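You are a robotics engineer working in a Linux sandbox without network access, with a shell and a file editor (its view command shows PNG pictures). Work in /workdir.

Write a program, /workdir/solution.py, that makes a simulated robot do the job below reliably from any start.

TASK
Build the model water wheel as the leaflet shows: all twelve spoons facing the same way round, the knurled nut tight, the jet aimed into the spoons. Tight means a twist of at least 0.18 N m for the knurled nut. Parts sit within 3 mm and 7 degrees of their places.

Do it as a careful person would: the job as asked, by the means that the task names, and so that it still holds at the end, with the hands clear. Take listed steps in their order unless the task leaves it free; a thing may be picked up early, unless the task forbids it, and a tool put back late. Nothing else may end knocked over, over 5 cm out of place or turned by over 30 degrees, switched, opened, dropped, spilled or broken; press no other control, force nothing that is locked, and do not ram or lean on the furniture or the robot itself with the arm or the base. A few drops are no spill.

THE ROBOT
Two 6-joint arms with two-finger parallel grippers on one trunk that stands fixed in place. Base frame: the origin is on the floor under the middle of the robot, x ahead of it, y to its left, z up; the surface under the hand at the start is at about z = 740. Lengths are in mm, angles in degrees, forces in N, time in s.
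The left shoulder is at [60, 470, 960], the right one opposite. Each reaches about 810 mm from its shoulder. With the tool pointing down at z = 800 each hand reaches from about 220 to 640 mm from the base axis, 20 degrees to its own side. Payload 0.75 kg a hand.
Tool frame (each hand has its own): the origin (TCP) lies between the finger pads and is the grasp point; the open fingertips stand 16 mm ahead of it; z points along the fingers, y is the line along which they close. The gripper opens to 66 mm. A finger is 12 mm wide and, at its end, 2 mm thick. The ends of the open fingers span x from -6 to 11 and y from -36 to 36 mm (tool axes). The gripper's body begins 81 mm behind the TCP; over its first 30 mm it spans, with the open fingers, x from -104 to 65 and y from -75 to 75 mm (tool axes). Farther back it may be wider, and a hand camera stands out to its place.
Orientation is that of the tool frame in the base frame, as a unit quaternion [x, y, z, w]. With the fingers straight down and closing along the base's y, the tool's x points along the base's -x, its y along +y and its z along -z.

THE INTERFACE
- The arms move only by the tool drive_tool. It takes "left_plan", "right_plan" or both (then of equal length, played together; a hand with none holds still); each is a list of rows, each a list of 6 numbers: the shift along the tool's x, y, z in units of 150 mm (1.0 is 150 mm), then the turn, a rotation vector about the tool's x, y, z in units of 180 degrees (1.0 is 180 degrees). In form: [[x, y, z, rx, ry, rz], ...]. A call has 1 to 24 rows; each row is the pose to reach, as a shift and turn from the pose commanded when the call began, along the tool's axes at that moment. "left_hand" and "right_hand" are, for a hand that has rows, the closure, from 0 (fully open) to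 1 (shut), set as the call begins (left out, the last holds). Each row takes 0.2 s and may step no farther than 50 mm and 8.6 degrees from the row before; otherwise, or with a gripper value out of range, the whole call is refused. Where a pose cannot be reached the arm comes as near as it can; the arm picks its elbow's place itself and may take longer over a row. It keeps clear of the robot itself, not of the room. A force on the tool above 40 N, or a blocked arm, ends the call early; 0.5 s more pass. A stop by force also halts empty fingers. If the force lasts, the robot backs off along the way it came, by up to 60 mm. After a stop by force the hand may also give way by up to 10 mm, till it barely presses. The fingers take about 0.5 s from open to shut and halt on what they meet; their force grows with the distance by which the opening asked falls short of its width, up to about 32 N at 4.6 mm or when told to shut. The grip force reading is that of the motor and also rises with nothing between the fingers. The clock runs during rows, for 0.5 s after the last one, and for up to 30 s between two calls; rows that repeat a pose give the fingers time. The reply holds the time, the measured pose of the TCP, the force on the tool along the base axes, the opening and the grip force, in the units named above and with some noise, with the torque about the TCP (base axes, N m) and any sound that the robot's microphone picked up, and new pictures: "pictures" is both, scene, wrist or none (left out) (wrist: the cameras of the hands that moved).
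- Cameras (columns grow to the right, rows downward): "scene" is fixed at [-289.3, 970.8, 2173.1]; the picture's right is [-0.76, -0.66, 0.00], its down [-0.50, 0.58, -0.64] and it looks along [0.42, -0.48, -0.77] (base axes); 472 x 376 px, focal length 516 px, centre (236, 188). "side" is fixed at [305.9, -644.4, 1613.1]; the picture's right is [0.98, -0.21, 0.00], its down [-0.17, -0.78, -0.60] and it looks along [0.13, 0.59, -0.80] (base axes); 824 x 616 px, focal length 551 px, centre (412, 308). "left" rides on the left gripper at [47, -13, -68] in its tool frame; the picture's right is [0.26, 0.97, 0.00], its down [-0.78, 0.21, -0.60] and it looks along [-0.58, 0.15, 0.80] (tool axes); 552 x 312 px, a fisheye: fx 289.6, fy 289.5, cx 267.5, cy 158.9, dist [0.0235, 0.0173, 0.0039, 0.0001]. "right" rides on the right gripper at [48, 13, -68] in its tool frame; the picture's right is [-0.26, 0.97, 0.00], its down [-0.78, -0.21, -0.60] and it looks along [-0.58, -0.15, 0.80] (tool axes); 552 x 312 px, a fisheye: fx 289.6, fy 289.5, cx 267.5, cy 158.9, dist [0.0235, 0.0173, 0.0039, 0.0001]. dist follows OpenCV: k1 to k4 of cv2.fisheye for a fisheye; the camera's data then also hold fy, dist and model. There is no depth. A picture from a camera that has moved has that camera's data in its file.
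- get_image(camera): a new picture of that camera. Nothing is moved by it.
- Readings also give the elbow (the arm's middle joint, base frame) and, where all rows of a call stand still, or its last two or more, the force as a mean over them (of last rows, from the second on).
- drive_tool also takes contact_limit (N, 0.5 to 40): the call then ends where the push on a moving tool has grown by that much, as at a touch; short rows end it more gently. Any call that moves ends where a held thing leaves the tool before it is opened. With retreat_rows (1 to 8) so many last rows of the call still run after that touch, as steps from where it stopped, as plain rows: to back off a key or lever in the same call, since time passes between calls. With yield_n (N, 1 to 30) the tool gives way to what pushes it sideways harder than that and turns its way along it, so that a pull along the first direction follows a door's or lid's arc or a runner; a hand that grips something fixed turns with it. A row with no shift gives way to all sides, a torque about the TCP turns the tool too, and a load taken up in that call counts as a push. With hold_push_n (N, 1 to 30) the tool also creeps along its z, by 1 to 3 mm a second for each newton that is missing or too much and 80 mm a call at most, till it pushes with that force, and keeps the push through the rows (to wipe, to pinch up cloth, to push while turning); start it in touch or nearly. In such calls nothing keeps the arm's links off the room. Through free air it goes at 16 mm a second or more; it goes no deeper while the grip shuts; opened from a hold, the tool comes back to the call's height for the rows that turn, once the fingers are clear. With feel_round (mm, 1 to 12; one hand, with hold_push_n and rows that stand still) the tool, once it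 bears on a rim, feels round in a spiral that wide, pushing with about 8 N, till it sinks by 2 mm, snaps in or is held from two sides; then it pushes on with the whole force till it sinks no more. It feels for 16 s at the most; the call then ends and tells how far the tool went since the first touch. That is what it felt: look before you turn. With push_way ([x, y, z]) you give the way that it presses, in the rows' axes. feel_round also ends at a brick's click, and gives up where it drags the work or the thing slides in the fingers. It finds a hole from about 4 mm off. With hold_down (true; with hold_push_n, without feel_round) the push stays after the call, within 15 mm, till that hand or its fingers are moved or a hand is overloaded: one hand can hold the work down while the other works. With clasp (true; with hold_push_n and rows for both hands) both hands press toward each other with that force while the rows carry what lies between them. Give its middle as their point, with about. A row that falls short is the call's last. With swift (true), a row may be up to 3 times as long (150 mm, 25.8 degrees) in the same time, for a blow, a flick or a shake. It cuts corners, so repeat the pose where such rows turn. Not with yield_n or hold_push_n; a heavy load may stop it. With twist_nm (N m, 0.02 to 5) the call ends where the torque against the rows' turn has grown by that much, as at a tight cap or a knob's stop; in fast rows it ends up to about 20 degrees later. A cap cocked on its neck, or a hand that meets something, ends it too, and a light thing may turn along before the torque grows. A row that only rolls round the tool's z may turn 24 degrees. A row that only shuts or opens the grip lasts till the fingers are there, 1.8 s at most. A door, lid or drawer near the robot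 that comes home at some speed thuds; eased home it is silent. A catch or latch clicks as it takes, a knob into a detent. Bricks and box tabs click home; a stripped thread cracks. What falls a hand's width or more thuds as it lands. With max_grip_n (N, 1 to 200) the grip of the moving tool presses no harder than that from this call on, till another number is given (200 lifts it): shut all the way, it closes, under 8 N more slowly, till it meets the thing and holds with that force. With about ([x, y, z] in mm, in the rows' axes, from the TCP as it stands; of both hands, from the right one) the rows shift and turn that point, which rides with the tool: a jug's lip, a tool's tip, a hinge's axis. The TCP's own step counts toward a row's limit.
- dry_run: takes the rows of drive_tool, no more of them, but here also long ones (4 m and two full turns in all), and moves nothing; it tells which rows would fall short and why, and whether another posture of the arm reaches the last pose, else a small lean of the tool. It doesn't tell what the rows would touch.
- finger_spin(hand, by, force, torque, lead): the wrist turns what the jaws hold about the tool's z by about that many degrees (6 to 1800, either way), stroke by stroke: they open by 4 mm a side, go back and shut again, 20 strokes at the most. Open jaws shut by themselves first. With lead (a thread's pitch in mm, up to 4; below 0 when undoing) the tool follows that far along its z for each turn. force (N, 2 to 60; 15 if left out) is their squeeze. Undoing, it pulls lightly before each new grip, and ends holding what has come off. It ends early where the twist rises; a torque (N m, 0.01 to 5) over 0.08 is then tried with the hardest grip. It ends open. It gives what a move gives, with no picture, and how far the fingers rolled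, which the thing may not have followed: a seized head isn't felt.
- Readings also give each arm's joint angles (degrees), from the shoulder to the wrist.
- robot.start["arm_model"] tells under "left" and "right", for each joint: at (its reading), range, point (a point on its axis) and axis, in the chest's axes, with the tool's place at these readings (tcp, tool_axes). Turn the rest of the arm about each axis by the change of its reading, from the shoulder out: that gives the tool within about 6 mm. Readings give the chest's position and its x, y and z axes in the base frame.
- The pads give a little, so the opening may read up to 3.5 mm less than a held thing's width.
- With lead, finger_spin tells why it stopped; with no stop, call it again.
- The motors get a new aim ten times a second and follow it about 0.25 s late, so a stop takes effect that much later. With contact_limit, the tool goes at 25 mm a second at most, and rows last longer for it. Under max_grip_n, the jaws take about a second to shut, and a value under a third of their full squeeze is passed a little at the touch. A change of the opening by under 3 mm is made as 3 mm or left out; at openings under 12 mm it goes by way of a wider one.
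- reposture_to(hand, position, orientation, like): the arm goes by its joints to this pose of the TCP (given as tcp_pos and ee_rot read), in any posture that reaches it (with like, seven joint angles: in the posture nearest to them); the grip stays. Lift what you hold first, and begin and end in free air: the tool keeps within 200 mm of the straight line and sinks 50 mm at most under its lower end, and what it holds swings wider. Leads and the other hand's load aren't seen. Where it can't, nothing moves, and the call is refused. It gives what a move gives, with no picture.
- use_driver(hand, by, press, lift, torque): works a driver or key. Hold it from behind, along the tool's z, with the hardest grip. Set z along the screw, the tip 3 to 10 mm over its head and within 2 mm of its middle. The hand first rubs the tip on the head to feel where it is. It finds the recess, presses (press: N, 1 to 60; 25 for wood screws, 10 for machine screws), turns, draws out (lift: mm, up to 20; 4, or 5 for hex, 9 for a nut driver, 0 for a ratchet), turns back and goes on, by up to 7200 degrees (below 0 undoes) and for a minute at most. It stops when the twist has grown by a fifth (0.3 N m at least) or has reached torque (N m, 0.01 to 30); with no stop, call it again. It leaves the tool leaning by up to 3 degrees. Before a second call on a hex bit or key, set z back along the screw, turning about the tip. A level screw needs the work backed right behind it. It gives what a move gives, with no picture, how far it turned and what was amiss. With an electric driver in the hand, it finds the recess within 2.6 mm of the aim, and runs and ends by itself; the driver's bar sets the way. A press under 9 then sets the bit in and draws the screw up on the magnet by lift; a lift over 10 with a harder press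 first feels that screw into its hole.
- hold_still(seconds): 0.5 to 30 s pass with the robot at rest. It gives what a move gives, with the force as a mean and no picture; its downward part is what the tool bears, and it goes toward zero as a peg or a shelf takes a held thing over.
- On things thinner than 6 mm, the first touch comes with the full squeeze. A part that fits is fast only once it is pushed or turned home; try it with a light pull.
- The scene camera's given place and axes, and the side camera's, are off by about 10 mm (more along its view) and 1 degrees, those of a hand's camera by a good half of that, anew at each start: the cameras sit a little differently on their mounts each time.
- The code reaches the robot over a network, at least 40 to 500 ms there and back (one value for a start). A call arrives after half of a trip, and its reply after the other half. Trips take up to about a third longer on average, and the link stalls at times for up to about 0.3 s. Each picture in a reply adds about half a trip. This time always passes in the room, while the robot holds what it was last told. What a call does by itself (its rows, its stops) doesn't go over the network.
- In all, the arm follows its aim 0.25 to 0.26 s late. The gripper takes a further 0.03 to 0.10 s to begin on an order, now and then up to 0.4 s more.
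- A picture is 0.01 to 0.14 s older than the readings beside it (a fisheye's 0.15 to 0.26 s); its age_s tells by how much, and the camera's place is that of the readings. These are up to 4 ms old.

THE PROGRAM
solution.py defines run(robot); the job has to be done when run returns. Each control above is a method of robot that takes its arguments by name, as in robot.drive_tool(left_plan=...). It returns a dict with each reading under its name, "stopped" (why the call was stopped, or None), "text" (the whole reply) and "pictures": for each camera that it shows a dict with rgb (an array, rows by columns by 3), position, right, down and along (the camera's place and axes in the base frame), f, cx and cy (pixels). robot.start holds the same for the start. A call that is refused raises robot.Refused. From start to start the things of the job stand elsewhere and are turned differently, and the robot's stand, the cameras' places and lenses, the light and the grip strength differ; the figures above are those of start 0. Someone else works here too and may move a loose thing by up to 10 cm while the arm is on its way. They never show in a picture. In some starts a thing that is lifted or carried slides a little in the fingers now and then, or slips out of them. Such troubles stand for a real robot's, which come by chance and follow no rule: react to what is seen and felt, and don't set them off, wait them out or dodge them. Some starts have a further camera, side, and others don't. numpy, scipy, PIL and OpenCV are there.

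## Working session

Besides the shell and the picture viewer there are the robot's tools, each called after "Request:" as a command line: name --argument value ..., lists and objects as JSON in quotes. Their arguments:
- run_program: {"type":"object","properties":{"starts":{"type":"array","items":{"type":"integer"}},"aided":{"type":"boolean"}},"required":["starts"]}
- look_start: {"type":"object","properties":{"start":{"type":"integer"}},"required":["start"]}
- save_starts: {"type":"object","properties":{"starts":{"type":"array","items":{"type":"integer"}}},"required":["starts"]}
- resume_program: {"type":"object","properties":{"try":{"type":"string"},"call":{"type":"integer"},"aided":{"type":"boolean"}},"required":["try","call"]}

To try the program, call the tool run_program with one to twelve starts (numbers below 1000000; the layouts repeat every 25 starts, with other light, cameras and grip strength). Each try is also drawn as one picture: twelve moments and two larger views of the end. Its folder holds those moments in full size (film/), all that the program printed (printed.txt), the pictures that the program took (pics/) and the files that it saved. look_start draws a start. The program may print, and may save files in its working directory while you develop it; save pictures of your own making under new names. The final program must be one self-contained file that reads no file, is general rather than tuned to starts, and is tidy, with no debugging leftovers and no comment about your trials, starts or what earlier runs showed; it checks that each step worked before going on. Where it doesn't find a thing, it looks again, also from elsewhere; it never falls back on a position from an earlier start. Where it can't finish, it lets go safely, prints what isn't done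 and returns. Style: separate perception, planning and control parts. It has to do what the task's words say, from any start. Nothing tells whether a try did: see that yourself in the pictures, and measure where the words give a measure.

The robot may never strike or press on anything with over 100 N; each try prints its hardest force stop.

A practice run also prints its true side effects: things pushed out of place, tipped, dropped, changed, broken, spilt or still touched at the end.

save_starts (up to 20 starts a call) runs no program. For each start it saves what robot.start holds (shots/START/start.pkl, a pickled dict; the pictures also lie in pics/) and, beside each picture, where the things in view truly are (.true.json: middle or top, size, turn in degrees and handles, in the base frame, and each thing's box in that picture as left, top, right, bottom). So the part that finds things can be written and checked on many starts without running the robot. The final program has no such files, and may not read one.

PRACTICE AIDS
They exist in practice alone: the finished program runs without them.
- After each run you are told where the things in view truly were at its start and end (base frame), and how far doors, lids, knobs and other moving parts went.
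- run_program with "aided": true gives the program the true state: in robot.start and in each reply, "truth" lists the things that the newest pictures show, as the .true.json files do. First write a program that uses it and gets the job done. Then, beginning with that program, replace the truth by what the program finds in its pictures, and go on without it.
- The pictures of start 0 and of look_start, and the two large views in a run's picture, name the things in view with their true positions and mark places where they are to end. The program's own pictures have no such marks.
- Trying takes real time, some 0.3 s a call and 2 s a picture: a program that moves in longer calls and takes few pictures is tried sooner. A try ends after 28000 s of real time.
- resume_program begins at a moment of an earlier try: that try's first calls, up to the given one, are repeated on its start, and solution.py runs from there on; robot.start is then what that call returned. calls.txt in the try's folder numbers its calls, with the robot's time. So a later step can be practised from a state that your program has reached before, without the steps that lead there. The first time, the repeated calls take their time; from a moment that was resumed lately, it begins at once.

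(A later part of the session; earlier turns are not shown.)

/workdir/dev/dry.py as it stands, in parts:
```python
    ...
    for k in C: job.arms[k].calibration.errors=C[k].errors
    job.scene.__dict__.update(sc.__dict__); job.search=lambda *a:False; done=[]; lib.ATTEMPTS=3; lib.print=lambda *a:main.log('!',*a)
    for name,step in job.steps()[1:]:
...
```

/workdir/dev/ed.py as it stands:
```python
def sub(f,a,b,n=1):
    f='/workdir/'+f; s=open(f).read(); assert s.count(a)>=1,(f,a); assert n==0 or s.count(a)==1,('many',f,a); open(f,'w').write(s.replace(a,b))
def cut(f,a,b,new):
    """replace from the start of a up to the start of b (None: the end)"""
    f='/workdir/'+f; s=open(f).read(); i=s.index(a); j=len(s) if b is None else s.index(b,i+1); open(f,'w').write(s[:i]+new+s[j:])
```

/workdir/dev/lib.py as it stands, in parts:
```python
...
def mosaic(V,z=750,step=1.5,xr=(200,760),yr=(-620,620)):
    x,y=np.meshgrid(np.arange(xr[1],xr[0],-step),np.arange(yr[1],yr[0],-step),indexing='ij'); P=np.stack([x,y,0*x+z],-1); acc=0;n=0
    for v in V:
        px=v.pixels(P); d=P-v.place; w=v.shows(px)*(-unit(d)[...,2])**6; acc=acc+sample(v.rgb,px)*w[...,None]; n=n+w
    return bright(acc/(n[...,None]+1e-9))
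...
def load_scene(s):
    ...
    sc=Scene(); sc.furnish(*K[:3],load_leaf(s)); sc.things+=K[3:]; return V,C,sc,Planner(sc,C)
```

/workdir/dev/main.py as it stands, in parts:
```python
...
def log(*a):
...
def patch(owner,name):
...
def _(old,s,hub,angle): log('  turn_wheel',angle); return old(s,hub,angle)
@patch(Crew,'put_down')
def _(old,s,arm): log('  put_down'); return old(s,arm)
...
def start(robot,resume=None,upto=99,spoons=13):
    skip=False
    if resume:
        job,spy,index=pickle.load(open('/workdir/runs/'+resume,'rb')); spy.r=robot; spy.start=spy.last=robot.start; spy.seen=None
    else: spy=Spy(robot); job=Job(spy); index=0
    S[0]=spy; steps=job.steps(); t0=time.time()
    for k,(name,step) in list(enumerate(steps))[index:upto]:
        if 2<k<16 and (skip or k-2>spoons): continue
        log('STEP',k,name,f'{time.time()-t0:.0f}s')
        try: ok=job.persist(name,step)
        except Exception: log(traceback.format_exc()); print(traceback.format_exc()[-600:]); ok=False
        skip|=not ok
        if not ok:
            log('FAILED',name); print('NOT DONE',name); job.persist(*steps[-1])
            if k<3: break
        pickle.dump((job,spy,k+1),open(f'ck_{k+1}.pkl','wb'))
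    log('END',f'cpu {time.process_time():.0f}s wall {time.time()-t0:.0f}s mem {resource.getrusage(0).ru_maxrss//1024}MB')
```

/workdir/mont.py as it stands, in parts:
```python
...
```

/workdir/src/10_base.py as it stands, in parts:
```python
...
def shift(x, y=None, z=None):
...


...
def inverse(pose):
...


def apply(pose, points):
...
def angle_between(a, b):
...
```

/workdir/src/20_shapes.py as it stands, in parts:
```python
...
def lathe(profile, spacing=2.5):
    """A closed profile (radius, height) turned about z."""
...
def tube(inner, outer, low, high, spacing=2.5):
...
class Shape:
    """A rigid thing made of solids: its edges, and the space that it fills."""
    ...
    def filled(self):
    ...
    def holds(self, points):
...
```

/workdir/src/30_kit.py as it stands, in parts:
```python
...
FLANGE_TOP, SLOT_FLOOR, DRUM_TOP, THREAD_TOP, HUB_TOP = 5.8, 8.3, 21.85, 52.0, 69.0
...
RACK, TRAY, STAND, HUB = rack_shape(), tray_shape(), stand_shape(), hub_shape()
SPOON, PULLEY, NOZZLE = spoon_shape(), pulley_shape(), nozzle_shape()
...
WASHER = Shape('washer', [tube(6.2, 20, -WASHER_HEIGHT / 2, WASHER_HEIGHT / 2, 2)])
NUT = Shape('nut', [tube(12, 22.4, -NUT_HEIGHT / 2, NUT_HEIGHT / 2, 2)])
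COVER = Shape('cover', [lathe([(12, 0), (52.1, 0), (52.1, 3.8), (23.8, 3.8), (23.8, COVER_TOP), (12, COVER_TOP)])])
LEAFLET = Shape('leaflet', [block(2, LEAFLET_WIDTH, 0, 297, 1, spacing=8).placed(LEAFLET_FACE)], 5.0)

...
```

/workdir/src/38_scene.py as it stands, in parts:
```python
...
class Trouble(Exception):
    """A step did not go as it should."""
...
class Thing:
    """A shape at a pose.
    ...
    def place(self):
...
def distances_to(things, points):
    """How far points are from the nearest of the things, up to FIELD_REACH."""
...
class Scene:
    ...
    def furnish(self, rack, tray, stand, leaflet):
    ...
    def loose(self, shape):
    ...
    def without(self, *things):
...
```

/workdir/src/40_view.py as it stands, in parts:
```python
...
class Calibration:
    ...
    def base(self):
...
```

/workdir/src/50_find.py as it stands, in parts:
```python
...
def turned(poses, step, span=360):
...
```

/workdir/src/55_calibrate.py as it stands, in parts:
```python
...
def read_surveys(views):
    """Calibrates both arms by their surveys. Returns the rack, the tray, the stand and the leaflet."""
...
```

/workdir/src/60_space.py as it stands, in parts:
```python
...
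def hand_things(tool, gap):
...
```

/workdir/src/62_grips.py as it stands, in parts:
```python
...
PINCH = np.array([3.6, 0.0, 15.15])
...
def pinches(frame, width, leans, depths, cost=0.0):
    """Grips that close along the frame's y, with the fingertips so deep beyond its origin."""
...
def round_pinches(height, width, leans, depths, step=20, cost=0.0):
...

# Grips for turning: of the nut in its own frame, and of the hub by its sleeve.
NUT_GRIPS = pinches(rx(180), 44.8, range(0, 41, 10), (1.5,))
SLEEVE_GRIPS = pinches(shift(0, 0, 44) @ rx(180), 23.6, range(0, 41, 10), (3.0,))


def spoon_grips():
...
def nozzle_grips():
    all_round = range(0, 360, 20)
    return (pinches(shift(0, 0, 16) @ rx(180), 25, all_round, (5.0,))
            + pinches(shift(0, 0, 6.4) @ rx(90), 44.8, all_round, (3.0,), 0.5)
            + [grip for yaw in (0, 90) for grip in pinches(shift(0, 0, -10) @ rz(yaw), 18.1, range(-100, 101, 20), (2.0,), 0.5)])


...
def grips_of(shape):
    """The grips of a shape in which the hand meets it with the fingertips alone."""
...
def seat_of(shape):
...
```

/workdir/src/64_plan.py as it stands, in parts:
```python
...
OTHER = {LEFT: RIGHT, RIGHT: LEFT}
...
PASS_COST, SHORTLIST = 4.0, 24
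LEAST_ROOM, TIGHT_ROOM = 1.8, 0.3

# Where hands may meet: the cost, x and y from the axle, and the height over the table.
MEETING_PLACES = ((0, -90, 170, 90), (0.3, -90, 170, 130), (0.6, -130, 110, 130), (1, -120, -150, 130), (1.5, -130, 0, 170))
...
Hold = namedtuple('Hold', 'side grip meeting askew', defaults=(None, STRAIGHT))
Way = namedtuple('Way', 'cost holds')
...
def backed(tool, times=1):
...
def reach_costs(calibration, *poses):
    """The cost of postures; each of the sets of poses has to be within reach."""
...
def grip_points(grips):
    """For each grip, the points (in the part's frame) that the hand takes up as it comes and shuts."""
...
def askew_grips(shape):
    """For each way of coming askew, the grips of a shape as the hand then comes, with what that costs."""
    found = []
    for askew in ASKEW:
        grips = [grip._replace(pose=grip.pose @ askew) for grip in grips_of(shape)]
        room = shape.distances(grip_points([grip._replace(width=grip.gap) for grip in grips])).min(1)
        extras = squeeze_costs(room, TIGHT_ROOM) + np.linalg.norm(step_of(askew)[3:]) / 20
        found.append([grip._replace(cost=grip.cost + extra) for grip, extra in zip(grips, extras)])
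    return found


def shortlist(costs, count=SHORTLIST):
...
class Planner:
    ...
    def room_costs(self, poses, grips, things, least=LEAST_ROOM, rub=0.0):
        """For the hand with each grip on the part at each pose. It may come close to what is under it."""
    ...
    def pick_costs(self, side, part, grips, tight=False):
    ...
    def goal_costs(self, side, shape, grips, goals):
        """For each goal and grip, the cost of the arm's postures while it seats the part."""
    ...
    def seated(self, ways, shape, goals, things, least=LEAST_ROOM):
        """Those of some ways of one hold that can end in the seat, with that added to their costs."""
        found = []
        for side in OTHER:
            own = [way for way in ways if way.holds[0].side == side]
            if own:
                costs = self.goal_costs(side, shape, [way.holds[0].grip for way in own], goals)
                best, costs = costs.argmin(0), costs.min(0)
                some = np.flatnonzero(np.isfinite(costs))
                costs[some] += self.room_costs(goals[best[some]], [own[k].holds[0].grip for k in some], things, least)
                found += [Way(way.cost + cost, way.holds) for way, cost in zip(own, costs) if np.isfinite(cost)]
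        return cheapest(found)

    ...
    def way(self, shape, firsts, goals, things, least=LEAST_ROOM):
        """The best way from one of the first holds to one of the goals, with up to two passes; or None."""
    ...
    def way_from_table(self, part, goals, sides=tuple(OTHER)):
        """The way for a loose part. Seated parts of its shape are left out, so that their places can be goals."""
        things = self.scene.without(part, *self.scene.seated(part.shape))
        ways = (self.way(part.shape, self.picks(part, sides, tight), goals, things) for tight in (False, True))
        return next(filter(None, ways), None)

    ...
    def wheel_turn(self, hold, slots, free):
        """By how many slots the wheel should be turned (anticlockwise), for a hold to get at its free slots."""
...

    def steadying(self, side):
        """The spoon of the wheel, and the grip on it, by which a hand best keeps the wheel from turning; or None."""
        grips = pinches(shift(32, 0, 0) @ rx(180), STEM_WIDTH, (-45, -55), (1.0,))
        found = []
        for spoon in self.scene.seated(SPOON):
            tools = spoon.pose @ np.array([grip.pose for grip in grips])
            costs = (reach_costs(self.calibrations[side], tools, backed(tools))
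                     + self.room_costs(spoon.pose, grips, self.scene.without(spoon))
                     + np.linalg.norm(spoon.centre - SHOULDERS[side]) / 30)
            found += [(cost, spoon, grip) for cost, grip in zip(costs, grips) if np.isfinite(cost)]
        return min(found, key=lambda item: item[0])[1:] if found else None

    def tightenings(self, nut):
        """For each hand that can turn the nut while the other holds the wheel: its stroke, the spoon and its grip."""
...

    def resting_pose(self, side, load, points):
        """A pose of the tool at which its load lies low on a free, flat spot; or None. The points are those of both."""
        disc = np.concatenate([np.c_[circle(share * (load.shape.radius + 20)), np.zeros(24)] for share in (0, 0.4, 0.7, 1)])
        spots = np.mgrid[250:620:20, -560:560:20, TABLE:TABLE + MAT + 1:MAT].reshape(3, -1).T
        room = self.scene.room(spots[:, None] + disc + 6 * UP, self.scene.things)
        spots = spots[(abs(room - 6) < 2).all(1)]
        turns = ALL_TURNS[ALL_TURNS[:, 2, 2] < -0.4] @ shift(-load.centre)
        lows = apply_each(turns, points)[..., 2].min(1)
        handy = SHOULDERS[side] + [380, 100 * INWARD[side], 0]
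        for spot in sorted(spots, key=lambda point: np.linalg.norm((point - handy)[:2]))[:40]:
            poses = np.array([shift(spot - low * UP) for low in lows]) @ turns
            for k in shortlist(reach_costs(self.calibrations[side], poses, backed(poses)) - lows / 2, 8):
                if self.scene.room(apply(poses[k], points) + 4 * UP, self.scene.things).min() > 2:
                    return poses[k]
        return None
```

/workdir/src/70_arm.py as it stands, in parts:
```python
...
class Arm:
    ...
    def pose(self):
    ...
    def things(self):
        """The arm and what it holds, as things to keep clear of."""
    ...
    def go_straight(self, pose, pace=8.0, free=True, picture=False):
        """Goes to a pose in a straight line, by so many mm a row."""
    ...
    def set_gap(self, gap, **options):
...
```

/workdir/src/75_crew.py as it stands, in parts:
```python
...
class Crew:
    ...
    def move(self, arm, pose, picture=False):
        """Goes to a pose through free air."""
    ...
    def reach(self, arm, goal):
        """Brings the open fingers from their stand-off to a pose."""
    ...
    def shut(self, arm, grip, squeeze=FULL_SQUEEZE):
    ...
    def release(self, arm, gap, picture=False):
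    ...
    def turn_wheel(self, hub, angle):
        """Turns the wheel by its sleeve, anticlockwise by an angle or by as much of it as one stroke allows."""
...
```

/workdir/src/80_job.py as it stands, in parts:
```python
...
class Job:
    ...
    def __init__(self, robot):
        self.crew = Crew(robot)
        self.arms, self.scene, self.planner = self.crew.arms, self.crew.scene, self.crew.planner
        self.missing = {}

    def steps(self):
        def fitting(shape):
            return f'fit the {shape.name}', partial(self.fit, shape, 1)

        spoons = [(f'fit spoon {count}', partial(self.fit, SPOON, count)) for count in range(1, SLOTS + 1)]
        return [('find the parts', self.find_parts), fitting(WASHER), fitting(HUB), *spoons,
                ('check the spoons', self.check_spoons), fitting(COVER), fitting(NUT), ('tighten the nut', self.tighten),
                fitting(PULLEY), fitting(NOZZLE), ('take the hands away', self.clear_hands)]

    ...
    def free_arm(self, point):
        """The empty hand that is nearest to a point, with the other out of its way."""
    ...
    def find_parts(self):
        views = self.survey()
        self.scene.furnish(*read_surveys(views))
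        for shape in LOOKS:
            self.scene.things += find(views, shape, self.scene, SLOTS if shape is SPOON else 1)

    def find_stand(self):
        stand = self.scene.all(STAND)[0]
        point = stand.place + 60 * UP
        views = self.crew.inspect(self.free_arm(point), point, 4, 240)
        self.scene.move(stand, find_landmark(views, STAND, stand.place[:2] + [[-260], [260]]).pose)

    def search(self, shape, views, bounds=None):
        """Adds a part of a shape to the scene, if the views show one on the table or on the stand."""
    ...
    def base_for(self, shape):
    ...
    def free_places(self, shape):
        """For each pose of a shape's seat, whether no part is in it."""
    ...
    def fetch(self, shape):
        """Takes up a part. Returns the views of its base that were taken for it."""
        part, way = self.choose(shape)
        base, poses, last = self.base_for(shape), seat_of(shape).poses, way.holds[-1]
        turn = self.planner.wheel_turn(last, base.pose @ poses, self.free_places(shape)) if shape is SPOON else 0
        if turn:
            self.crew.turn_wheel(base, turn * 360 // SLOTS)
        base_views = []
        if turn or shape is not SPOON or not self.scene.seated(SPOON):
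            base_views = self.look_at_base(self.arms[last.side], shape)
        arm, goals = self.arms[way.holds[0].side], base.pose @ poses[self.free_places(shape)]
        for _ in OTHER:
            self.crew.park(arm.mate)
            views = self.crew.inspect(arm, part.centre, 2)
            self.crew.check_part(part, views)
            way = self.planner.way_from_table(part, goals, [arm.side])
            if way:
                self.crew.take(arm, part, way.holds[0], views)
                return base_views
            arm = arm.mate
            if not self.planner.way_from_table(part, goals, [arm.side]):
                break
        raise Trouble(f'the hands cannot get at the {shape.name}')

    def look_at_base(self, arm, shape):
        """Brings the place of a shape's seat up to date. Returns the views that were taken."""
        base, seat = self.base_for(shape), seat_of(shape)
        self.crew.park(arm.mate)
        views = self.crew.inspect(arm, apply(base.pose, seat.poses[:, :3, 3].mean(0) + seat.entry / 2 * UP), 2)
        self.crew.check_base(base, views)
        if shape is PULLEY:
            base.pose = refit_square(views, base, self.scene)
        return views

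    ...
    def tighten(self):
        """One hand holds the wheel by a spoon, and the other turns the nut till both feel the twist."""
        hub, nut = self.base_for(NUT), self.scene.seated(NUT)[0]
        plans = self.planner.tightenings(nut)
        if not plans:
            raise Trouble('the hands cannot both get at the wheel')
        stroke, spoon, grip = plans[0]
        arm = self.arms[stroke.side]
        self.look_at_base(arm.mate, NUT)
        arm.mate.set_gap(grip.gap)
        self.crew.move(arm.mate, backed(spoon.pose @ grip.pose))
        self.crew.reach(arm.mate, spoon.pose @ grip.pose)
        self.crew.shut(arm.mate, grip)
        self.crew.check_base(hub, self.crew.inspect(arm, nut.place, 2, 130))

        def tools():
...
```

```bash
cd /workdir/dev; export OMP_NUM_THREADS=1 OPENBLAS_NUM_THREADS=1; python3 - <<'E'
from ed import *
sub('src/64_plan.py','''        found = []
        for side in OTHER:
            own = [way for way in ways if way.holds[0].side == side]
            if own:
                costs = self.goal_costs''','''        found, things = [], [thing for thing in things if thing not in self.scene.seated(shape)]
        for side in OTHER:
            own = [way for way in ways if way.holds[0].side == side]
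            if own:
                costs = self.goal_costs''')
sub('src/64_plan.py','''        """Those of some ways of one hold that can end in the seat, with that added to their costs."""''','''        """Those of some ways of one hold that can end in a seat (taken or not), with that added to their costs."""''')
cut('src/64_plan.py','''        """The way for a loose part. Seated''','''        ways = (self.way''','''        things = self.scene.without(part)
''')
cut('src/64_plan.py','    def steadying(','    def resting_pose','''    def steadyings(self, side):
        """The best grips by which a hand can keep the wheel from turning, each with its cost and its spoon."""
        grips = pinches(shift(32, 0, 0) @ rx(180), STEM_WIDTH, (-45, -55), (1.0,))
        found = []
        for spoon in self.scene.seated(SPOON):
            tools = spoon.pose @ np.array([grip.pose for grip in grips])
            costs = (reach_costs(self.calibrations[side], tools, backed(tools))
                     + self.room_costs(spoon.pose, grips, self.scene.without(spoon)))
            found += [(cost, spoon, grip) for cost, grip in zip(costs, grips) if np.isfinite(cost)]
        return sorted(found, key=lambda item: item[0])[:12]

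    def tightening(self, nut):
        """The best stroke to turn the nut, with the spoon and the grip by which the other hand holds; or None."""
        found = []
        for side in OTHER:
            for cost, spoon, grip in self.steadyings(OTHER[side]):
                holder = hand_things(spoon.pose @ grip.pose, grip.gap)
                stroke = self.stroke(side, NUT_GRIPS, shift(nut.place), holder, 120)
                found += [(stroke.cost + 0.4 * cost, stroke, spoon, grip)] if stroke else []
        return min(found, key=lambda item: item[0])[1:] if found else None

''')
sub('src/80_job.py','''        plans = self.planner.tightenings(nut)
        if not plans:
            raise Trouble('the hands cannot both get at the wheel')
        stroke, spoon, grip = plans[0]
''','''        plan = self.planner.tightening(nut)
        if plan is None:
            raise Trouble('the hands cannot both get at the wheel')
        stroke, spoon, grip = plan
''')
cut('src/80_job.py','''        turn = self.planner.wheel_turn(''','''        base_views = []
''','''        turned_ = shape is SPOON and self.turn_wheel_to(last)
''')
sub('src/80_job.py','if turn or shape is not','if turned_ or shape is not')
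sub('src/80_job.py','''    def look_at_base(''','''    def turn_wheel_to(self, hold):
        """Turns the wheel till a hold can get at a free slot. Returns whether it had to be turned."""
        hub = self.base_for(SPOON)
        for count in range(4):
            turn = self.planner.wheel_turn(hold, hub.pose @ seat_of(SPOON).poses, self.free_places(SPOON))
            if not turn:
                break
            self.crew.turn_wheel(hub, turn * 360 // SLOTS)
        return count > 0

    def look_at_base(''')
E
cat > t25.py <<'E'
from lib import *
for s in map(int,sys.argv[1:]):
    V,C,sc,P=load_scene(s); st=sc.all(STAND)[0]
    out=[]; t=time.time()
    for ph in (0,10,20):
        sc.things[3:]=[]; hub=Thing(HUB,st.pose@seat_of(HUB).poses[0]@rz(ph),st); sc.things.append(hub)
        sc.things+=[Thing(SPOON,hub.pose@p,hub) for p in seat_of(SPOON).poses]+[Thing(COVER,hub.pose@seat_of(COVER).poses[0],hub)]
        nut=Thing(NUT,hub.pose@seat_of(NUT).poses[0],hub); sc.things.append(nut)
        x=P.tightening(nut); out.append(x and f'{x[0].side[0]}{np.ptp(x[0].headings)}/{x[0].cost:.0f}/l{angle_between(x[0].grip.pose[:3,2],-UP):.0f}')
    print(s,out,f'{(time.time()-t)/3:.1f}s')
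E
python3 t25.py 0 1 3 6 11 13 19 20 22; cat t17.py
```

```text
0 ['l120/-3/l40', 'l120/-3/l40', 'l120/-3/l40'] 0.8s
1 ['r90/-2/l30', 'r90/-2/l30', 'r90/-2/l30'] 0.4s
3 ['r120/-3/l30', 'r120/-3/l30', 'r120/-3/l30'] 0.5s
6 ['l90/-2/l40', 'l90/-2/l40', 'r90/-2/l40'] 0.4s
11 ['l90/-2/l40', 'r90/-2/l40', 'l90/-2/l40'] 0.4s
13 ['l90/-2/l30', 'l90/-2/l30', 'l90/-2/l30'] 0.4s
19 ['r120/-3/l30', 'r120/-3/l30', 'r120/-3/l30'] 0.4s
20 ['r120/-3/l30', 'l120/-3/l30', 'r120/-3/l30'] 0.6s
22 ['r120/-3/l10', 'r120/-3/l20', 'r120/-3/l20'] 0.4s
from lib import *
def nd(g):
    z=g.pose[:3,2]; y=g.pose[:3,1]; return f"w{g.width:.0f} z{z.round(1)} cam{g.pose[:3,0].round(1)}"
for s in map(int,sys.argv[1:]):
    V,C,sc,P=load_scene(s)
    for sh in (WASHER,HUB,SPOON,COVER,NUT,PULLEY):
        seat=seat_of(sh); base=sc.all(seat.base)[0]; goals=base.pose@seat.poses
        for part in sc.loose(sh): part.pose=goals[len(sc.seated(sh))]; part.base=base
    n=sc.loose(NOZZLE)[0]; goal=sc.all(STAND)[0].pose@seat_of(NOZZLE).poses
    print(s,'nozzle yaw',round(heading(n.pose[:2,0])),'goal',goal[0,:3,3].round(),round(heading(goal[0,:2,0])))
    print(' picks',[(w.holds[0].side[0],round(w.cost,1),nd(w.holds[0].grip)) for w in P.picks(n)[:5]])
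    G=grips_of(NOZZLE)
    for side in C:
        for g in G:
            if g.pose[2,2]<-0.2:
                t=goal[0]@g.pose; q=C[side].rough_joints(np.array([t,shift(0,0,32)@t,backed(t)]))
                if joint_room(q).min()>-15: print('  ',side[0],nd(g),joint_room(q).round(),q[0].round(),'cost',P.goal_costs(side,NOZZLE,[g],goal).round(1),'room',sc.room(apply_each(goal,grip_points([g])),sc.without(n)).min().round(1))
```

```bash
cd /workdir/dev; export OMP_NUM_THREADS=1 OPENBLAS_NUM_THREADS=1; sed -i 's/P.picks(n)/P.picks(n,OTHER,False)/' t17.py; python3 t17.py 16 22 1; python3 - <<'E'
from lib import *
ims=[]
for s in (16,22):
    V,C,sc,P=load_scene(s); ims.append(mosaic(V,step=1.3,xr=(250,760),yr=(-520,420)))
cv2.imwrite('/workdir/v/a.png',np.hstack(ims))
E
```

```text
16 nozzle yaw 144 goal [571.  14. 779.] -179
 picks [('r', np.float64(2.0), 'w18 z[0.  0.9 0.5] cam[-0.  -0.5  0.9]'), ('r', np.float64(2.1), 'w18 z[0.  0.9 0.5] cam[ 0.   0.5 -0.9]'), ('r', np.float64(2.3), 'w18 z[0.  0.6 0.8] cam[-0.  -0.8  0.6]'), ('r', np.float64(2.3), 'w18 z[0.  0.6 0.8] cam[ 0.   0.8 -0.6]'), ('r', np.float64(2.5), 'w18 z[0.  1.  0.2] cam[-0.  -0.2  1. ]')]
   l w25 z[-0.9 -0.  -0.5] cam[ 0.5 -0.  -0.9] [ 5.  9. 11.] [ -54.   64.   52.   75.   48. -102.] cost [[9.8]] room -2.0
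   l w25 z[-0.9 -0.  -0.5] cam[-0.5 -0.   0.9] [ 5.  9. 10.] [-55.  64.  53.  76.  48.  76.] cost [[2.9]] room -9.0
   l w25 z[-0.6 -0.  -0.8] cam[ 0.8 -0.  -0.6] [2. 5. 9.] [-51.  68.  34.  39.  57. -68.] cost [[inf]] room 4.3
   l w25 z[-0.6 -0.  -0.8] cam[-0.8 -0.   0.6] [3. 6. 9.] [-51.  67.  37.  40.  55. 110.] cost [[3.6]] room -0.6
   r w25 z[-0.9 -0.  -0.5] cam[ 0.5 -0.  -0.9] [-1.  3.  5.] [ 56.  71.  38. -65.  48.  91.] cost [[inf]] room -2.0
   r w25 z[-0.9 -0.  -0.5] cam[-0.5 -0.   0.9] [-1.  3.  5.] [ 56.  71.  39. -66.  48. -87.] cost [[inf]] room -9.0
22 nozzle yaw 0 goal [628. -21. 779.] -180
 picks [('r', np.float64(0.1), 'w25 z[ 0. -0. -1.] cam[-1. -0.  0.]'), ('r', np.float64(0.4), 'w25 z[-0.3 -0.  -0.9] cam[-0.9 -0.   0.3]'), ('r', np.float64(1.6), 'w25 z[-0.6 -0.  -0.8] cam[-0.8 -0.   0.6]')]
   r w25 z[-0.9 -0.  -0.5] cam[ 0.5 -0.  -0.9] [-4.  0.  4.] [ 49.  73.  33. -63.  47.  85.] cost [[inf]] room -2.0
   r w25 z[-0.9 -0.  -0.5] cam[-0.5 -0.   0.9] [-4.  1.  4.] [ 49.  73.  34. -64.  47. -93.] cost [[inf]] room -9.0
1 nozzle yaw 80 goal [ 613. -127.  779.] 90
 picks [('r', np.float64(0.1), 'w25 z[ 0. -0. -1.] cam[1. 0. 0.]'), ('r', np.float64(0.1), 'w25 z[ 0. -0. -1.] cam[-1. -0.  0.]'), ('r', np.float64(0.4), 'w25 z[-0.3 -0.  -0.9] cam[ 0.9 -0.  -0.3]'), ('r', np.float64(0.4), 'w25 z[-0.3 -0.  -0.9] cam[-0.9 -0.   0.3]'), ('r', np.float64(0.4), 'w25 z[ 0.3 -0.  -0.9] cam[0.9 0.  0.3]')]
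   r w25 z[ 0.6 -0.  -0.8] cam[0.8 0.  0.6] [4. 7. 9.] [20. 65. 39. 43. 66. 92.] cost [[3.2]] room 8.0
   r w25 z[ 0.6 -0.  -0.8] cam[-0.8 -0.  -0.6] [4. 7. 8.] [ 20.  66.  37.  42.  66. -87.] cost [[8.5]] room 8.0
   r w25 z[ 0.9 -0.  -0.5] cam[0.5 0.  0.9] [2. 6. 6.] [16. 67. 47. 68. 65. 71.] cost [[3.7]] room -2.6
   r w25 z[ 0.9 -0.  -0.5] cam[-0.5 -0.  -0.9] [3. 7. 7.] [  16.   67.   46.   68.   65. -108.] cost [[10.5]] room 8.2
```

View /workdir/v/a.png

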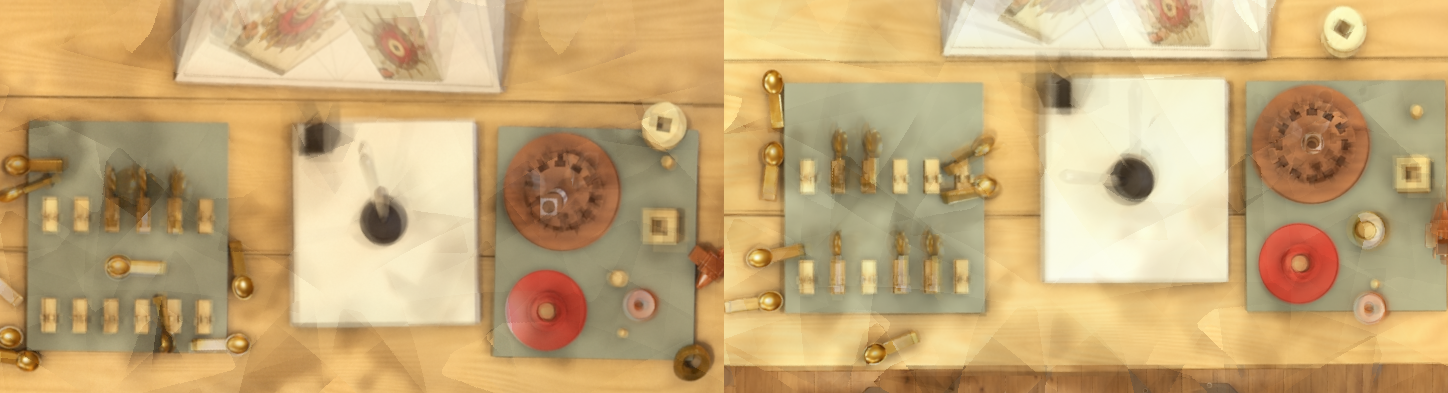

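```bash
cd /workdir/dev; export OMP_NUM_THREADS=1 OPENBLAS_NUM_THREADS=1; python3 - <<'E'
from ed import *
sub('src/62_grips.py','''    all_round = range(0, 360, 20)
    return (pinches(shift(0, 0, 16) @ rx(180), 25, all_round, (5.0,))
            + pinches(shift(0, 0, 6.4) @ rx(90), 44.8, all_round, (3.0,), 0.5)''','''    return (pinches(shift(0, 0, 16) @ rx(180), 25, range(0, 360, 10), (5.0, -3.0))
            + pinches(shift(0, 0, 6.4) @ rx(90), 44.8, range(0, 360, 20), (3.0,), 0.5)''')
E
cat > t26.py <<'E'
from lib import *
def nd(g):
    z=g.pose[:3,2]; return f"w{g.width:.0f}l{angle_between(z,-UP):.0f}{'up' if g.pose[2,0]>0 else 'low'}d{apply(g.pose,PINCH)[2]:.0f}"
for s in map(int,sys.argv[1:]):
    V,C,sc,P=load_scene(s)
    for sh in (WASHER,HUB,SPOON,COVER,NUT,PULLEY):
        seat=seat_of(sh); base=sc.all(seat.base)[0]; goals=base.pose@seat.poses
        for part in sc.loose(sh): part.pose=goals[len(sc.seated(sh))]; part.base=base
    st=sc.all(STAND)[0]; p0=st.pose; n=sc.loose(NOZZLE)[0]
    for dx,dy in ((0,0),(-20,0),(-30,0),(-40,0),(-40,-15),(-45,0),(-60,0),(-75,0)):
        sc.move(st,shift(dx,dy,0)@p0); goal=st.pose@seat_of(NOZZLE).poses
        W=P.seated([Way(0,(Hold(k,g),)) for k in OTHER for g in grips_of(NOZZLE)],NOZZLE,goal,sc.without(n))
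        w=P.way_from_table(n,goal)
        print(s,dx,dy,[f'{w.holds[0].side[0]}{nd(w.holds[0].grip)}:{w.cost:.1f}' for w in W[:4]],w and (round(w.cost,1),len(w.holds)))
E
python3 t26.py 16 22 1
```

```text
16 0 0 ['lw25l40lowd18:8.6'] (np.float64(17.6), 2)
16 -20 0 ['lw25l30upd19:3.5', 'lw25l40lowd18:7.4', 'lw25l40lowd12:7.9'] (np.float64(12.4), 2)
16 -30 0 ['lw25l30upd19:2.5', 'lw25l30upd12:2.9', 'lw25l30lowd19:7.0', 'lw25l40lowd18:7.1'] (np.float64(10.2), 2)
16 -40 0 ['lw25l30upd19:2.0', 'lw25l30upd12:2.3', 'lw25l30lowd19:6.3', 'lw25l30lowd12:6.6'] (np.float64(9.5), 2)
16 -40 -15 ['rw25l30upd19:2.8', 'lw25l30upd19:3.3', 'rw25l30upd12:3.4', 'lw25l30upd12:4.0'] (np.float64(11.2), 2)
16 -45 0 ['lw25l30upd19:1.8', 'lw25l30upd12:2.1', 'lw25l30lowd19:6.0', 'lw25l30lowd12:6.3'] (np.float64(9.3), 2)
16 -60 0 ['lw25l30upd19:1.4', 'lw25l30upd12:1.6', 'lw25l20upd19:2.8', 'rw25l30upd19:2.9'] (np.float64(8.8), 2)
16 -75 0 ['lw25l30upd19:1.1', 'lw25l30upd12:1.3', 'lw25l20upd19:1.8', 'lw25l20upd11:2.0'] (np.float64(8.5), 2)
22 0 0 [] None
22 -20 0 [] None
22 -30 0 [] None
22 -40 0 ['rw25l40lowd18:9.2'] (np.float64(24.3), 3)
22 -40 -15 ['rw25l40lowd18:7.7', 'rw25l40lowd12:8.3'] (np.float64(21.8), 3)
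22 -45 0 ['rw25l40lowd18:8.6'] (np.float64(23.7), 3)
22 -60 0 ['rw25l40lowd18:7.6', 'rw25l40lowd12:8.1'] (np.float64(21.7), 3)
22 -75 0 ['rw25l30upd19:2.5', 'rw25l30upd12:3.0', 'rw25l40lowd18:7.0', 'rw25l30lowd19:7.0'] (np.float64(3.8), 1)
1 0 0 ['rw25l50upd18:2.8', 'rw25l40upd18:2.8', 'rw25l50upd13:3.1', 'rw25l40upd12:3.2'] (np.float64(4.5), 1)
1 -20 0 ['rw25l40upd18:1.6', 'rw25l50upd18:1.7', 'rw25l40upd12:1.8', 'rw25l30upd19:1.9'] (np.float64(2.8), 1)
1 -30 0 ['rw25l40upd18:1.3', 'rw25l30upd19:1.4', 'rw25l40upd12:1.4', 'rw25l50upd18:1.5'] (np.float64(2.3), 1)
1 -40 0 ['rw25l40upd18:1.1', 'rw25l30upd19:1.1', 'rw25l40upd12:1.2', 'rw25l30upd12:1.2'] (np.float64(2.0), 1)
1 -40 -15 ['rw25l30upd19:1.0', 'rw25l40upd18:1.0', 'rw25l30upd12:1.1', 'rw25l40upd12:1.1'] (np.float64(1.8), 1)
1 -45 0 ['rw25l40upd18:1.0', 'rw25l30upd19:1.0', 'rw25l40upd12:1.1', 'rw25l30upd12:1.1'] (np.float64(1.8), 1)
1 -60 0 ['rw25l30upd19:0.8', 'rw25l40upd18:0.9', 'rw25l30upd12:0.9', 'rw25l40upd12:0.9'] (np.float64(1.4), 1)
1 -75 0 ['rw25l30upd19:0.7', 'rw25l30upd12:0.7', 'rw25l20upd19:0.7', 'rw25l40upd18:0.8'] (np.float64(1.2), 1)
```

```bash
cd /workdir/dev; export OMP_NUM_THREADS=1 OPENBLAS_NUM_THREADS=1; python3 - <<'E'
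from ed import *
sub('src/30_kit.py','''LEAFLET = Shape(''','''WHEEL = Shape('wheel', [tube(0, 111, 0, 30, 8), tube(0, 28, 30, HUB_TOP + 2, 8)], 2.0)
LEAFLET = Shape(''')
sub('src/62_grips.py','''# Grips for turning: of the nut in its own frame, and of the hub by its sleeve.
''','''# Grips to turn the nut, to turn the hub by its sleeve, and to draw the stand by its axle; each in that thing's frame.
''')
sub('src/62_grips.py','''range(0, 41, 10), (3.0,))
''','''range(0, 41, 10), (3.0,))
AXLE_GRIPS = round_pinches(55, 11.8, (15, 30), (3.0,))
''')
sub('src/64_plan.py','''    def resting_pose(''','''    def stand_shift(self, stand, home):
        """The shift of the stand, not far from its home, after which a hand will get at the socket; None if none helps."""
        ways = [Way(0.0, (Hold(side, grip),)) for side in OTHER for grip in grips_of(NOZZLE)]

        def cost(move):
            pose = shift(move) @ stand.pose
            wheel = Thing(WHEEL, pose @ seat_of(HUB).poses[0])
            found = self.seated(ways, NOZZLE, pose @ seat_of(NOZZLE).poses, [stand.at(pose), wheel])
            return found[0].cost if found else np.inf

        moves = [home + apply(rz(veer), [-MOST_DRAW, 0, 0]) - stand.place for veer in range(-20, 21, 10)]
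        moves = [move for move in moves if np.linalg.norm(move) < MOST_DRAW + 5
                 and distances_to(self.scene.without(stand), apply(stand.pose, STAND.outline) + move).min() > 2]
        best = min(moves, key=cost, default=None)
        return best if moves and cost(np.zeros(3)) > cost(best) + 3 else None

    def resting_pose(''')
sub('src/64_plan.py','''LEAST_ROOM, TIGHT_ROOM = 1.8, 0.3
''','''LEAST_ROOM, TIGHT_ROOM = 1.8, 0.3
MOST_DRAW = 42.0
''')
open('/workdir/src/75_crew.py','a').write('''
    def draw_stand(self, arm, stand, move):
        """Slides the bare stand by its axle."""
        grip = AXLE_GRIPS[self.planner.pick_costs(arm.side, stand, AXLE_GRIPS).argmin()]
        arm.set_gap(grip.gap)
        self.move(arm, backed(stand.pose @ grip.pose))
        self.reach(arm, stand.pose @ grip.pose)
        self.shut(arm, grip)
        start = aim = arm.pose
        for _ in range(4):
            rest = (move - (arm.pose - start)[:3, 3]) * [1, 1, 0]
            if np.linalg.norm(rest) > 3:
                aim = shift(0.9 * rest) @ aim
                arm.go_straight(aim, pace=2, free=False)
        arm.go_straight(arm.pose, free=False)
        stand.pose = shift((arm.pose - start)[:3, 3] * [1, 1, 0]) @ stand.pose
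        self.release(arm, grip.gap)
''')
sub('src/80_job.py','''        return [('find the parts', self.find_parts), fitting(WASHER), fitting(HUB), *spoons,
                ('check the spoons', self.check_spoons), fitting(COVER), fitting(NUT), ('tighten the nut', self.tighten),
                fitting(PULLEY), fitting(NOZZLE), ('take the hands away', self.clear_hands)]''','''        return [('find the parts', self.find_parts), ('set the stand within reach', self.set_stand), fitting(WASHER),
                fitting(HUB), *spoons, ('check the spoons', self.check_spoons), fitting(COVER), fitting(NUT),
                ('tighten the nut', self.tighten), fitting(PULLEY), fitting(NOZZLE),
                ('take the hands away', self.clear_hands)]''')
sub('src/80_job.py','''    def find_stand(self):''','''    def set_stand(self):
        """Draws the stand a little nearer, if the hands could hardly get at its socket where it is."""
        stand = self.base_for(NOZZLE)
        if self.planner.stand_shift(stand, self.stand_home) is not None:
            arm = self.free_arm(stand.place)
            self.look_at_base(arm, WASHER)
            move = self.planner.stand_shift(stand, self.stand_home)
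            if move is not None:
                self.crew.draw_stand(arm, stand, move)
                self.look_at_base(arm, WASHER)

    def find_stand(self):''')
sub('src/80_job.py','''        self.scene.furnish(*read_surveys(views))
''','''        self.scene.furnish(*read_surveys(views))
        self.stand_home = self.base_for(NOZZLE).place.copy()
''')
sub('src/80_job.py','''        self.missing = {}
''','''        self.missing, self.stand_home = {}, None
''')
sub('src/80_job.py','''STAND, stand.place[:2] + [[-260], [260]]).pose)
''','''STAND, stand.place[:2] + [[-260], [260]]).pose)
        self.stand_home = stand.place.copy()
''')
sub('dev/main.py','if 2<k<16 and (skip or k-2>spoons)','if 3<k<17 and (skip or k-3>spoons)')
sub('dev/main.py','if k<3: break','if k<4: break')
sub('dev/dry.py','job.search=lambda','job.stand_home=sc.all(STAND)[0].place.copy(); job.search=lambda')
sub('dev/main.py',"@patch(Crew,'put_down')","""@patch(Crew,'draw_stand')
def _(old,s,arm,stand,move):
    p=stand.place.copy(); old(s,arm,stand,move); log('! draw',move,stand.place-p)
@patch(Crew,'put_down')""")
E
(python3 dry.py 16 22 1 > /tmp/a.txt 2>&1 &  python3 dry.py 15 11 0  > /tmp/b.txt 2>&1; wait); cat /tmp/a.txt /tmp/b.txt; python3 t20.py 6 | tail -9
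```

```text
16 41s calls 752 rows 7186 pics 204 turns 3 
22 33s calls 713 rows 6640 pics 201 turns 3 ! fit the nozzle: the hands cannot get at the nozzle; !FAILED fit the nozzle
1 52s calls 782 rows 7401 pics 212 turns 6 
15 51s calls 708 rows 6584 pics 199 turns 4 
11 44s calls 711 rows 6644 pics 199 turns 3 
0 54s calls 777 rows 7109 pics 208 turns 3 
nut peak 343 now 298 38.9s
del peak 343 now 280 38.9s
way washer peak 343 now 280 40.3s
way hub peak 343 now 280 40.4s
way spoon peak 343 now 280 41.6s
way cover peak 343 now 280 41.7s
way nut peak 343 now 280 42.0s
way pulley peak 343 now 280 42.1s
way nozzle peak 343 now 280 42.3s
```

```bash
cd /workdir/dev; export OMP_NUM_THREADS=1 OPENBLAS_NUM_THREADS=1; python3 - <<'E'
from lib import *
for s in (16,22,1):
    V,C,sc,P=load_scene(s); stand=sc.all(STAND)[0]
    ways = [Way(0.0, (Hold(side, grip),)) for side in OTHER for grip in grips_of(NOZZLE)]
    for move in [np.zeros(3)]+[apply(rz(v),[-42,0,0]) for v in range(-20,21,10)]:
        pose = shift(move) @ stand.pose
        wheel = Thing(WHEEL, pose @ seat_of(HUB).poses[0])
        f=P.seated(ways, NOZZLE, pose @ seat_of(NOZZLE).poses, [stand.at(pose), wheel])
        print(s,move,f and f[0].cost,distances_to(sc.without(stand), apply(stand.pose, STAND.outline) + move).min())
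print(WHEEL.filled.sum()*8,np.pi*111**2*30)
E
```

```text
16 [0. 0. 0.] [] 15.0
16 [-39.47  14.36   0.  ] [] 15.0
16 [-41.36   7.29   0.  ] [] 15.0
16 [-42.   0.   0.] [] 15.0
16 [-41.36  -7.29   0.  ] [] 12.473128318786621
16 [-39.47 -14.36   0.  ] [] 5.349694728851318
22 [0. 0. 0.] [] 15.0
22 [-39.47  14.36   0.  ] [] 15.0
22 [-41.36   7.29   0.  ] [] 15.0
22 [-42.   0.   0.] [] 15.0
22 [-41.36  -7.29   0.  ] [] 15.0
22 [-39.47 -14.36   0.  ] [] 9.326979637145996
1 [0. 0. 0.] 2.7585844288875454 15.0
1 [-39.47  14.36   0.  ] 1.2276540132600227 8.85455322265625
1 [-41.36   7.29   0.  ] 1.1361571034025169 11.394083976745605
1 [-42.   0.   0.] 1.077165024681081 15.0
1 [-41.36  -7.29   0.  ] 1.044093595633666 15.0
1 [-39.47 -14.36   0.  ] 1.0239513741022184 15.0
1268928 1161226.892546395
```

```bash
cd /workdir/dev; export OMP_NUM_THREADS=1 OPENBLAS_NUM_THREADS=1; python3 - <<'E'
from ed import *
sub('src/30_kit.py','''WHEEL = Shape('wheel', [tube(0, 111, 0, 30, 8), tube(0, 28, 30, HUB_TOP + 2, 8)], 2.0)''','''WHEEL = Shape('wheel', [lathe([(0, 0), (100, 2), (110.6, 15), (108, 22), (102, 27.3), (95, 28.8), (28, 26), (27, 70),
                               (0, 70)], 8)], 1.5)''')
from lib import *
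for s in (16,22):
    V,C,sc,P=load_scene(s); stand=sc.all(STAND)[0]
    for move in [np.zeros(3)]+[apply(rz(v),[-42,0,0]) for v in range(-20,21,10)]:
        pose = shift(move) @ stand.pose
        wheel = Thing(WHEEL, pose @ seat_of(HUB).poses[0]); goal=pose @ seat_of(NOZZLE).poses; out=[]
        for side in OTHER:
            G=grips_of(NOZZLE); c=P.goal_costs(side,NOZZLE,G,goal)[0]
            for k in shortlist(c,3):
                pts=apply(goal[0],grip_points([G[k]])[0]); d=distances_to([wheel],pts); t=apply(inverse(goal[0]@G[k].pose),pts[d.argmin()])
                out.append(f"{side[0]}l{angle_between(G[k].pose[:3,2],-UP):.0f}{'up' if G[k].pose[2,0]>0 else 'low'}:{c[k]:.1f} r{d.min():.1f}{t.round()}")
        print(s,move.round(),*out)
E
```

```text
16 [0. 0. 0.] ll50up:2.3 r-11.8[-104.   27. -115.] ll60up:2.6 r-12.8[-12.  32. -15.] ll50up:2.7 r-12.4[-71.  27. -81.]
16 [-39.  14.   0.] ll40up:1.2 r-8.5[-104.   20.  -81.] ll40up:1.3 r-12.1[-104.   20.  -81.] ll50up:1.3 r-11.8[-104.   27. -115.] rl50up:3.2 r-11.8[-104.   27. -115.] rl60up:3.4 r-12.8[-12.  32. -15.] rl50up:3.8 r-12.4[-71.  27. -81.]
16 [-41.   7.   0.] ll40up:1.3 r-8.5[-104.   20.  -81.] ll50up:1.4 r-11.8[-104.   27. -115.] ll40up:1.4 r-12.1[-104.   20.  -81.] rl50up:2.6 r-11.8[-104.   27. -115.] rl60up:2.8 r-12.8[-12.  32. -15.] rl50up:3.0 r-12.4[-71.  27. -81.]
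16 [-42.   0.   0.] ll40up:1.4 r-8.5[-104.   20.  -81.] ll50up:1.5 r-11.8[-104.   27. -115.] ll40up:1.6 r-12.1[-104.   20.  -81.] rl50up:2.2 r-11.8[-104.   27. -115.] rl60up:2.4 r-12.8[-12.  32. -15.] rl50up:2.5 r-12.4[-71.  27. -81.]
16 [-41.  -7.   0.] ll50up:1.6 r-11.8[-104.   27. -115.] ll40up:1.7 r-8.5[-104.   20.  -81.] ll50up:1.8 r-12.4[-71.  27. -81.] rl50up:1.9 r-11.8[-104.   27. -115.] rl40up:2.1 r-8.5[-104.   20.  -81.] rl50up:2.1 r-12.4[-71.  27. -81.]
16 [-39. -14.   0.] ll50up:1.8 r-11.8[-104.   27. -115.] ll40up:2.0 r-8.5[-104.   20.  -81.] ll50up:2.1 r-12.4[-71.  27. -81.] rl50up:1.7 r-11.8[-104.   27. -115.] rl40up:1.8 r-8.5[-104.   20.  -81.] rl50up:1.9 r-12.4[-71.  27. -81.]
22 [0. 0. 0.]
22 [-39.  14.   0.] rl60up:3.5 r-12.8[-12.  32. -15.] rl50up:3.6 r-11.8[-104.   27. -115.] rl50low:9.9 r-11.6[ 66. -20. -56.]
22 [-41.   7.   0.] rl50up:2.8 r-11.8[-104.   27. -115.] rl60up:2.9 r-12.8[-12.  32. -15.] rl50up:3.4 r-12.4[-71.  27. -81.]
22 [-42.   0.   0.] rl50up:2.3 r-11.8[-104.   27. -115.] rl60up:2.5 r-12.8[-12.  32. -15.] rl50up:2.7 r-12.4[-71.  27. -81.]
22 [-41.  -7.   0.] rl50up:2.1 r-11.8[-104.   27. -115.] rl60up:2.3 r-12.8[-12.  32. -15.] rl50up:2.4 r-12.4[-71.  27. -81.]
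22 [-39. -14.   0.] rl50up:1.9 r-11.8[-104.   27. -115.] rl50up:2.1 r-12.4[-71.  27. -81.] rl60up:2.1 r-12.8[-12.  32. -15.]
```

```bash
cd /workdir/dev; export OMP_NUM_THREADS=1 OPENBLAS_NUM_THREADS=1; python3 - <<'E'
from lib import *
V,C,sc,P=load_scene(16); stand=sc.all(STAND)[0]; pose=stand.pose
wheel = Thing(WHEEL, pose @ seat_of(HUB).poses[0]); goal=pose @ seat_of(NOZZLE).poses
for g in grips_of(NOZZLE):
    z=g.pose[:3,2]
    if z[2]<-0.4 and z[0]<0.01:
        pts=apply(goal[0],grip_points([g])[0])+1.3*UP; d=distances_to([wheel],pts); t=apply(inverse(goal[0]@g.pose),pts[d.argmin()])
        R=[]
        for ph in range(0,30,3):
            R.append(distances_to([Thing(SPOON,wheel.pose@rz(ph)@p) for p in seat_of(SPOON).poses]+[Thing(HUB,wheel.pose)],pts).min())
        print(f"w{g.width:.0f} l{angle_between(z,-UP):.0f}{'up' if g.pose[2,0]>0 else 'low'} tipz{apply(g.pose,PINCH)[2]:.0f} r{d.min():.1f}{t.round()} stand {distances_to([stand],pts).min():.1f}",np.round(R))
E
```

```text
w25 l0low tipz11 r9.7[ 11. -25.  -0.] stand 11.3 [14. 11.  9. 10. 13. 15. 15. 15. 15. 15.]
w25 l0low tipz19 r12.9[ 11. -23.   4.] stand 15.0 [15. 15. 13. 13. 15. 15. 15. 15. 15. 15.]
w25 l0up tipz11 r7.8[-7. 25. -0.] stand 11.3 [13. 10.  8.  8. 11. 15. 15. 15. 15. 15.]
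w25 l0up tipz19 r11.7[-5. 23.  4.] stand 15.0 [15. 14. 12. 11. 14. 15. 15. 15. 15. 15.]
w25 l60low tipz13 r-12.7[ 64. -27. -98.] stand 9.5 [-2. -2. -2. -2. -2. -2. -2. -2. -2. -2.]
w25 l60low tipz18 r-11.0[ 64. -27. -86.] stand 12.3 [-2. -2. -2. -2. -2. -3. -2. -2. -2. -2.]
w25 l60up tipz14 r-12.8[-16.  30. -29.] stand -8.7 [-1. -1. -1. -1. -1. -2. -2. -2. -1. -2.]
w25 l60up tipz18 r-11.6[-11.  32. -16.] stand -7.3 [ 0.  0.  0. -2. -1. -2. -1. -1. -1. -0.]
w25 l50low tipz13 r-12.2[ 59. -27. -57.] stand 9.3 [-1.  1. -1. -0. -0. -3. -1. -2. -1.  0.]
w25 l50low tipz18 r-12.8[ 65.  -7. -57.] stand 13.9 [ 0.  4.  2. -1. -1. -0. -0. -2. -3. -3.]
w25 l50up tipz13 r-11.1[-70.  27. -82.] stand 9.3 [ 0.  0. -1. -1. -2. -0.  0.  0. -1.  0.]
w25 l50up tipz18 r-10.6[-103.   27. -116.] stand 12.3 [-1. -1. -1. -1. -1. -1. -1. -1. -1. -1.]
w25 l40low tipz12 r-3.4[ 65.  -7. -57.] stand 9.3 [ 9.  4.  1. -1.  1.  3.  1. -1.  0.  5.]
w25 l40low tipz18 r1.8[ 12. -30. -10.] stand 15.0 [7. 8. 4. 1. 3. 5. 7. 6. 4. 3.]
w25 l40up tipz12 r-12.2[-103.   20.  -82.] stand 9.3 [-1. -1. -0. -0. -0. -1.  0.  1. -1. -1.]
w25 l40up tipz18 r-7.3[-103.   20.  -82.] stand 15.0 [-0.  1.  3. -1.  0.  1.  2.  2. -0.  1.]
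w25 l30low tipz12 r2.4[ 13. -30. -10.] stand 9.5 [10.  6.  3.  2.  5.  8. 11. 13. 13. 14.]
w25 l30low tipz19 r5.5[ 12. -27.  -5.] stand 15.0 [13.  9.  6.  5.  7.  9. 12. 15. 15. 15.]
w25 l30up tipz12 r-0.5[-10.  30. -10.] stand 9.5 [ 9.  5.  1. -1.  1.  3.  5.  8. 11. 12.]
w25 l30up tipz19 r2.9[-8. 27. -5.] stand 15.0 [13.  9.  5.  3.  3.  6.  8. 10. 13. 15.]
w25 l20low tipz11 r5.3[ 12. -27.  -5.] stand 9.9 [11.  8.  5.  5.  9. 12. 15. 15. 15. 15.]
w25 l20low tipz19 r8.4[ 11. -25.  -0.] stand 15.0 [15. 11.  9.  8. 10. 13. 15. 15. 15. 15.]
w25 l20up tipz11 r2.9[-10.  30. -10.] stand 9.9 [11.  7.  4.  2.  5.  8. 11. 14. 15. 15.]
w25 l20up tipz19 r6.4[-6. 25. -0.] stand 15.0 [14. 10.  7.  6.  8. 10. 13. 15. 15. 15.]
w25 l10low tipz11 r7.6[ 12. -27.  -5.] stand 10.6 [13.  9.  8.  8. 11. 15. 15. 15. 15. 15.]
w25 l10low tipz19 r10.7[ 10. -23.   4.] stand 15.0 [15. 13. 11. 11. 13. 15. 15. 15. 15. 15.]
w25 l10up tipz11 r5.5[-8. 27. -5.] stand 10.5 [12.  8.  6.  5.  8. 12. 15. 15. 15. 15.]
w25 l10up tipz19 r9.4[-6. 25. -0.] stand 15.0 [15. 12. 10.  9. 11. 14. 15. 15. 15. 15.]
```

```bash
cd /workdir/dev; export OMP_NUM_THREADS=1 OPENBLAS_NUM_THREADS=1; sed -i 's/\[stand.at(pose), wheel\])/[stand.at(pose), wheel], TIGHT_ROOM)/' ../src/64_plan.py; (python3 dry.py 16 > /tmp/a.txt 2>&1 &  python3 dry.py 22  > /tmp/b.txt 2>&1; wait); cat /tmp/a.txt /tmp/b.txt; grep -A14 "STEP fit the nozzle" ../v/dry22.txt | grep way
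```

```text
16 55s calls 780 rows 7308 pics 212 turns 4 ! draw [-39.5  14.4   0. ] [-39.1  14.2   0. ]
22 40s calls 784 rows 7233 pics 211 turns 3 ! draw [-39.5 -14.4   0. ] [-39.1 -14.3   0. ]
  way from_table 21.9 R:w25l20 > L:w18l180 > R:w25l40 0.3s
  way from_table 21.9 R:w25l20 > L:w18l180 > R:w25l40 0.3s
  way from_hand 21.5 R:w25l20 > L:w18l180 > R:w25l40 0.2s
  way from_hand 14.6 L:w18l180 > R:w25l40 0.1s
  way from_hand 8.2 R:w25l40 0.0s
STEP take the hands away 782
```

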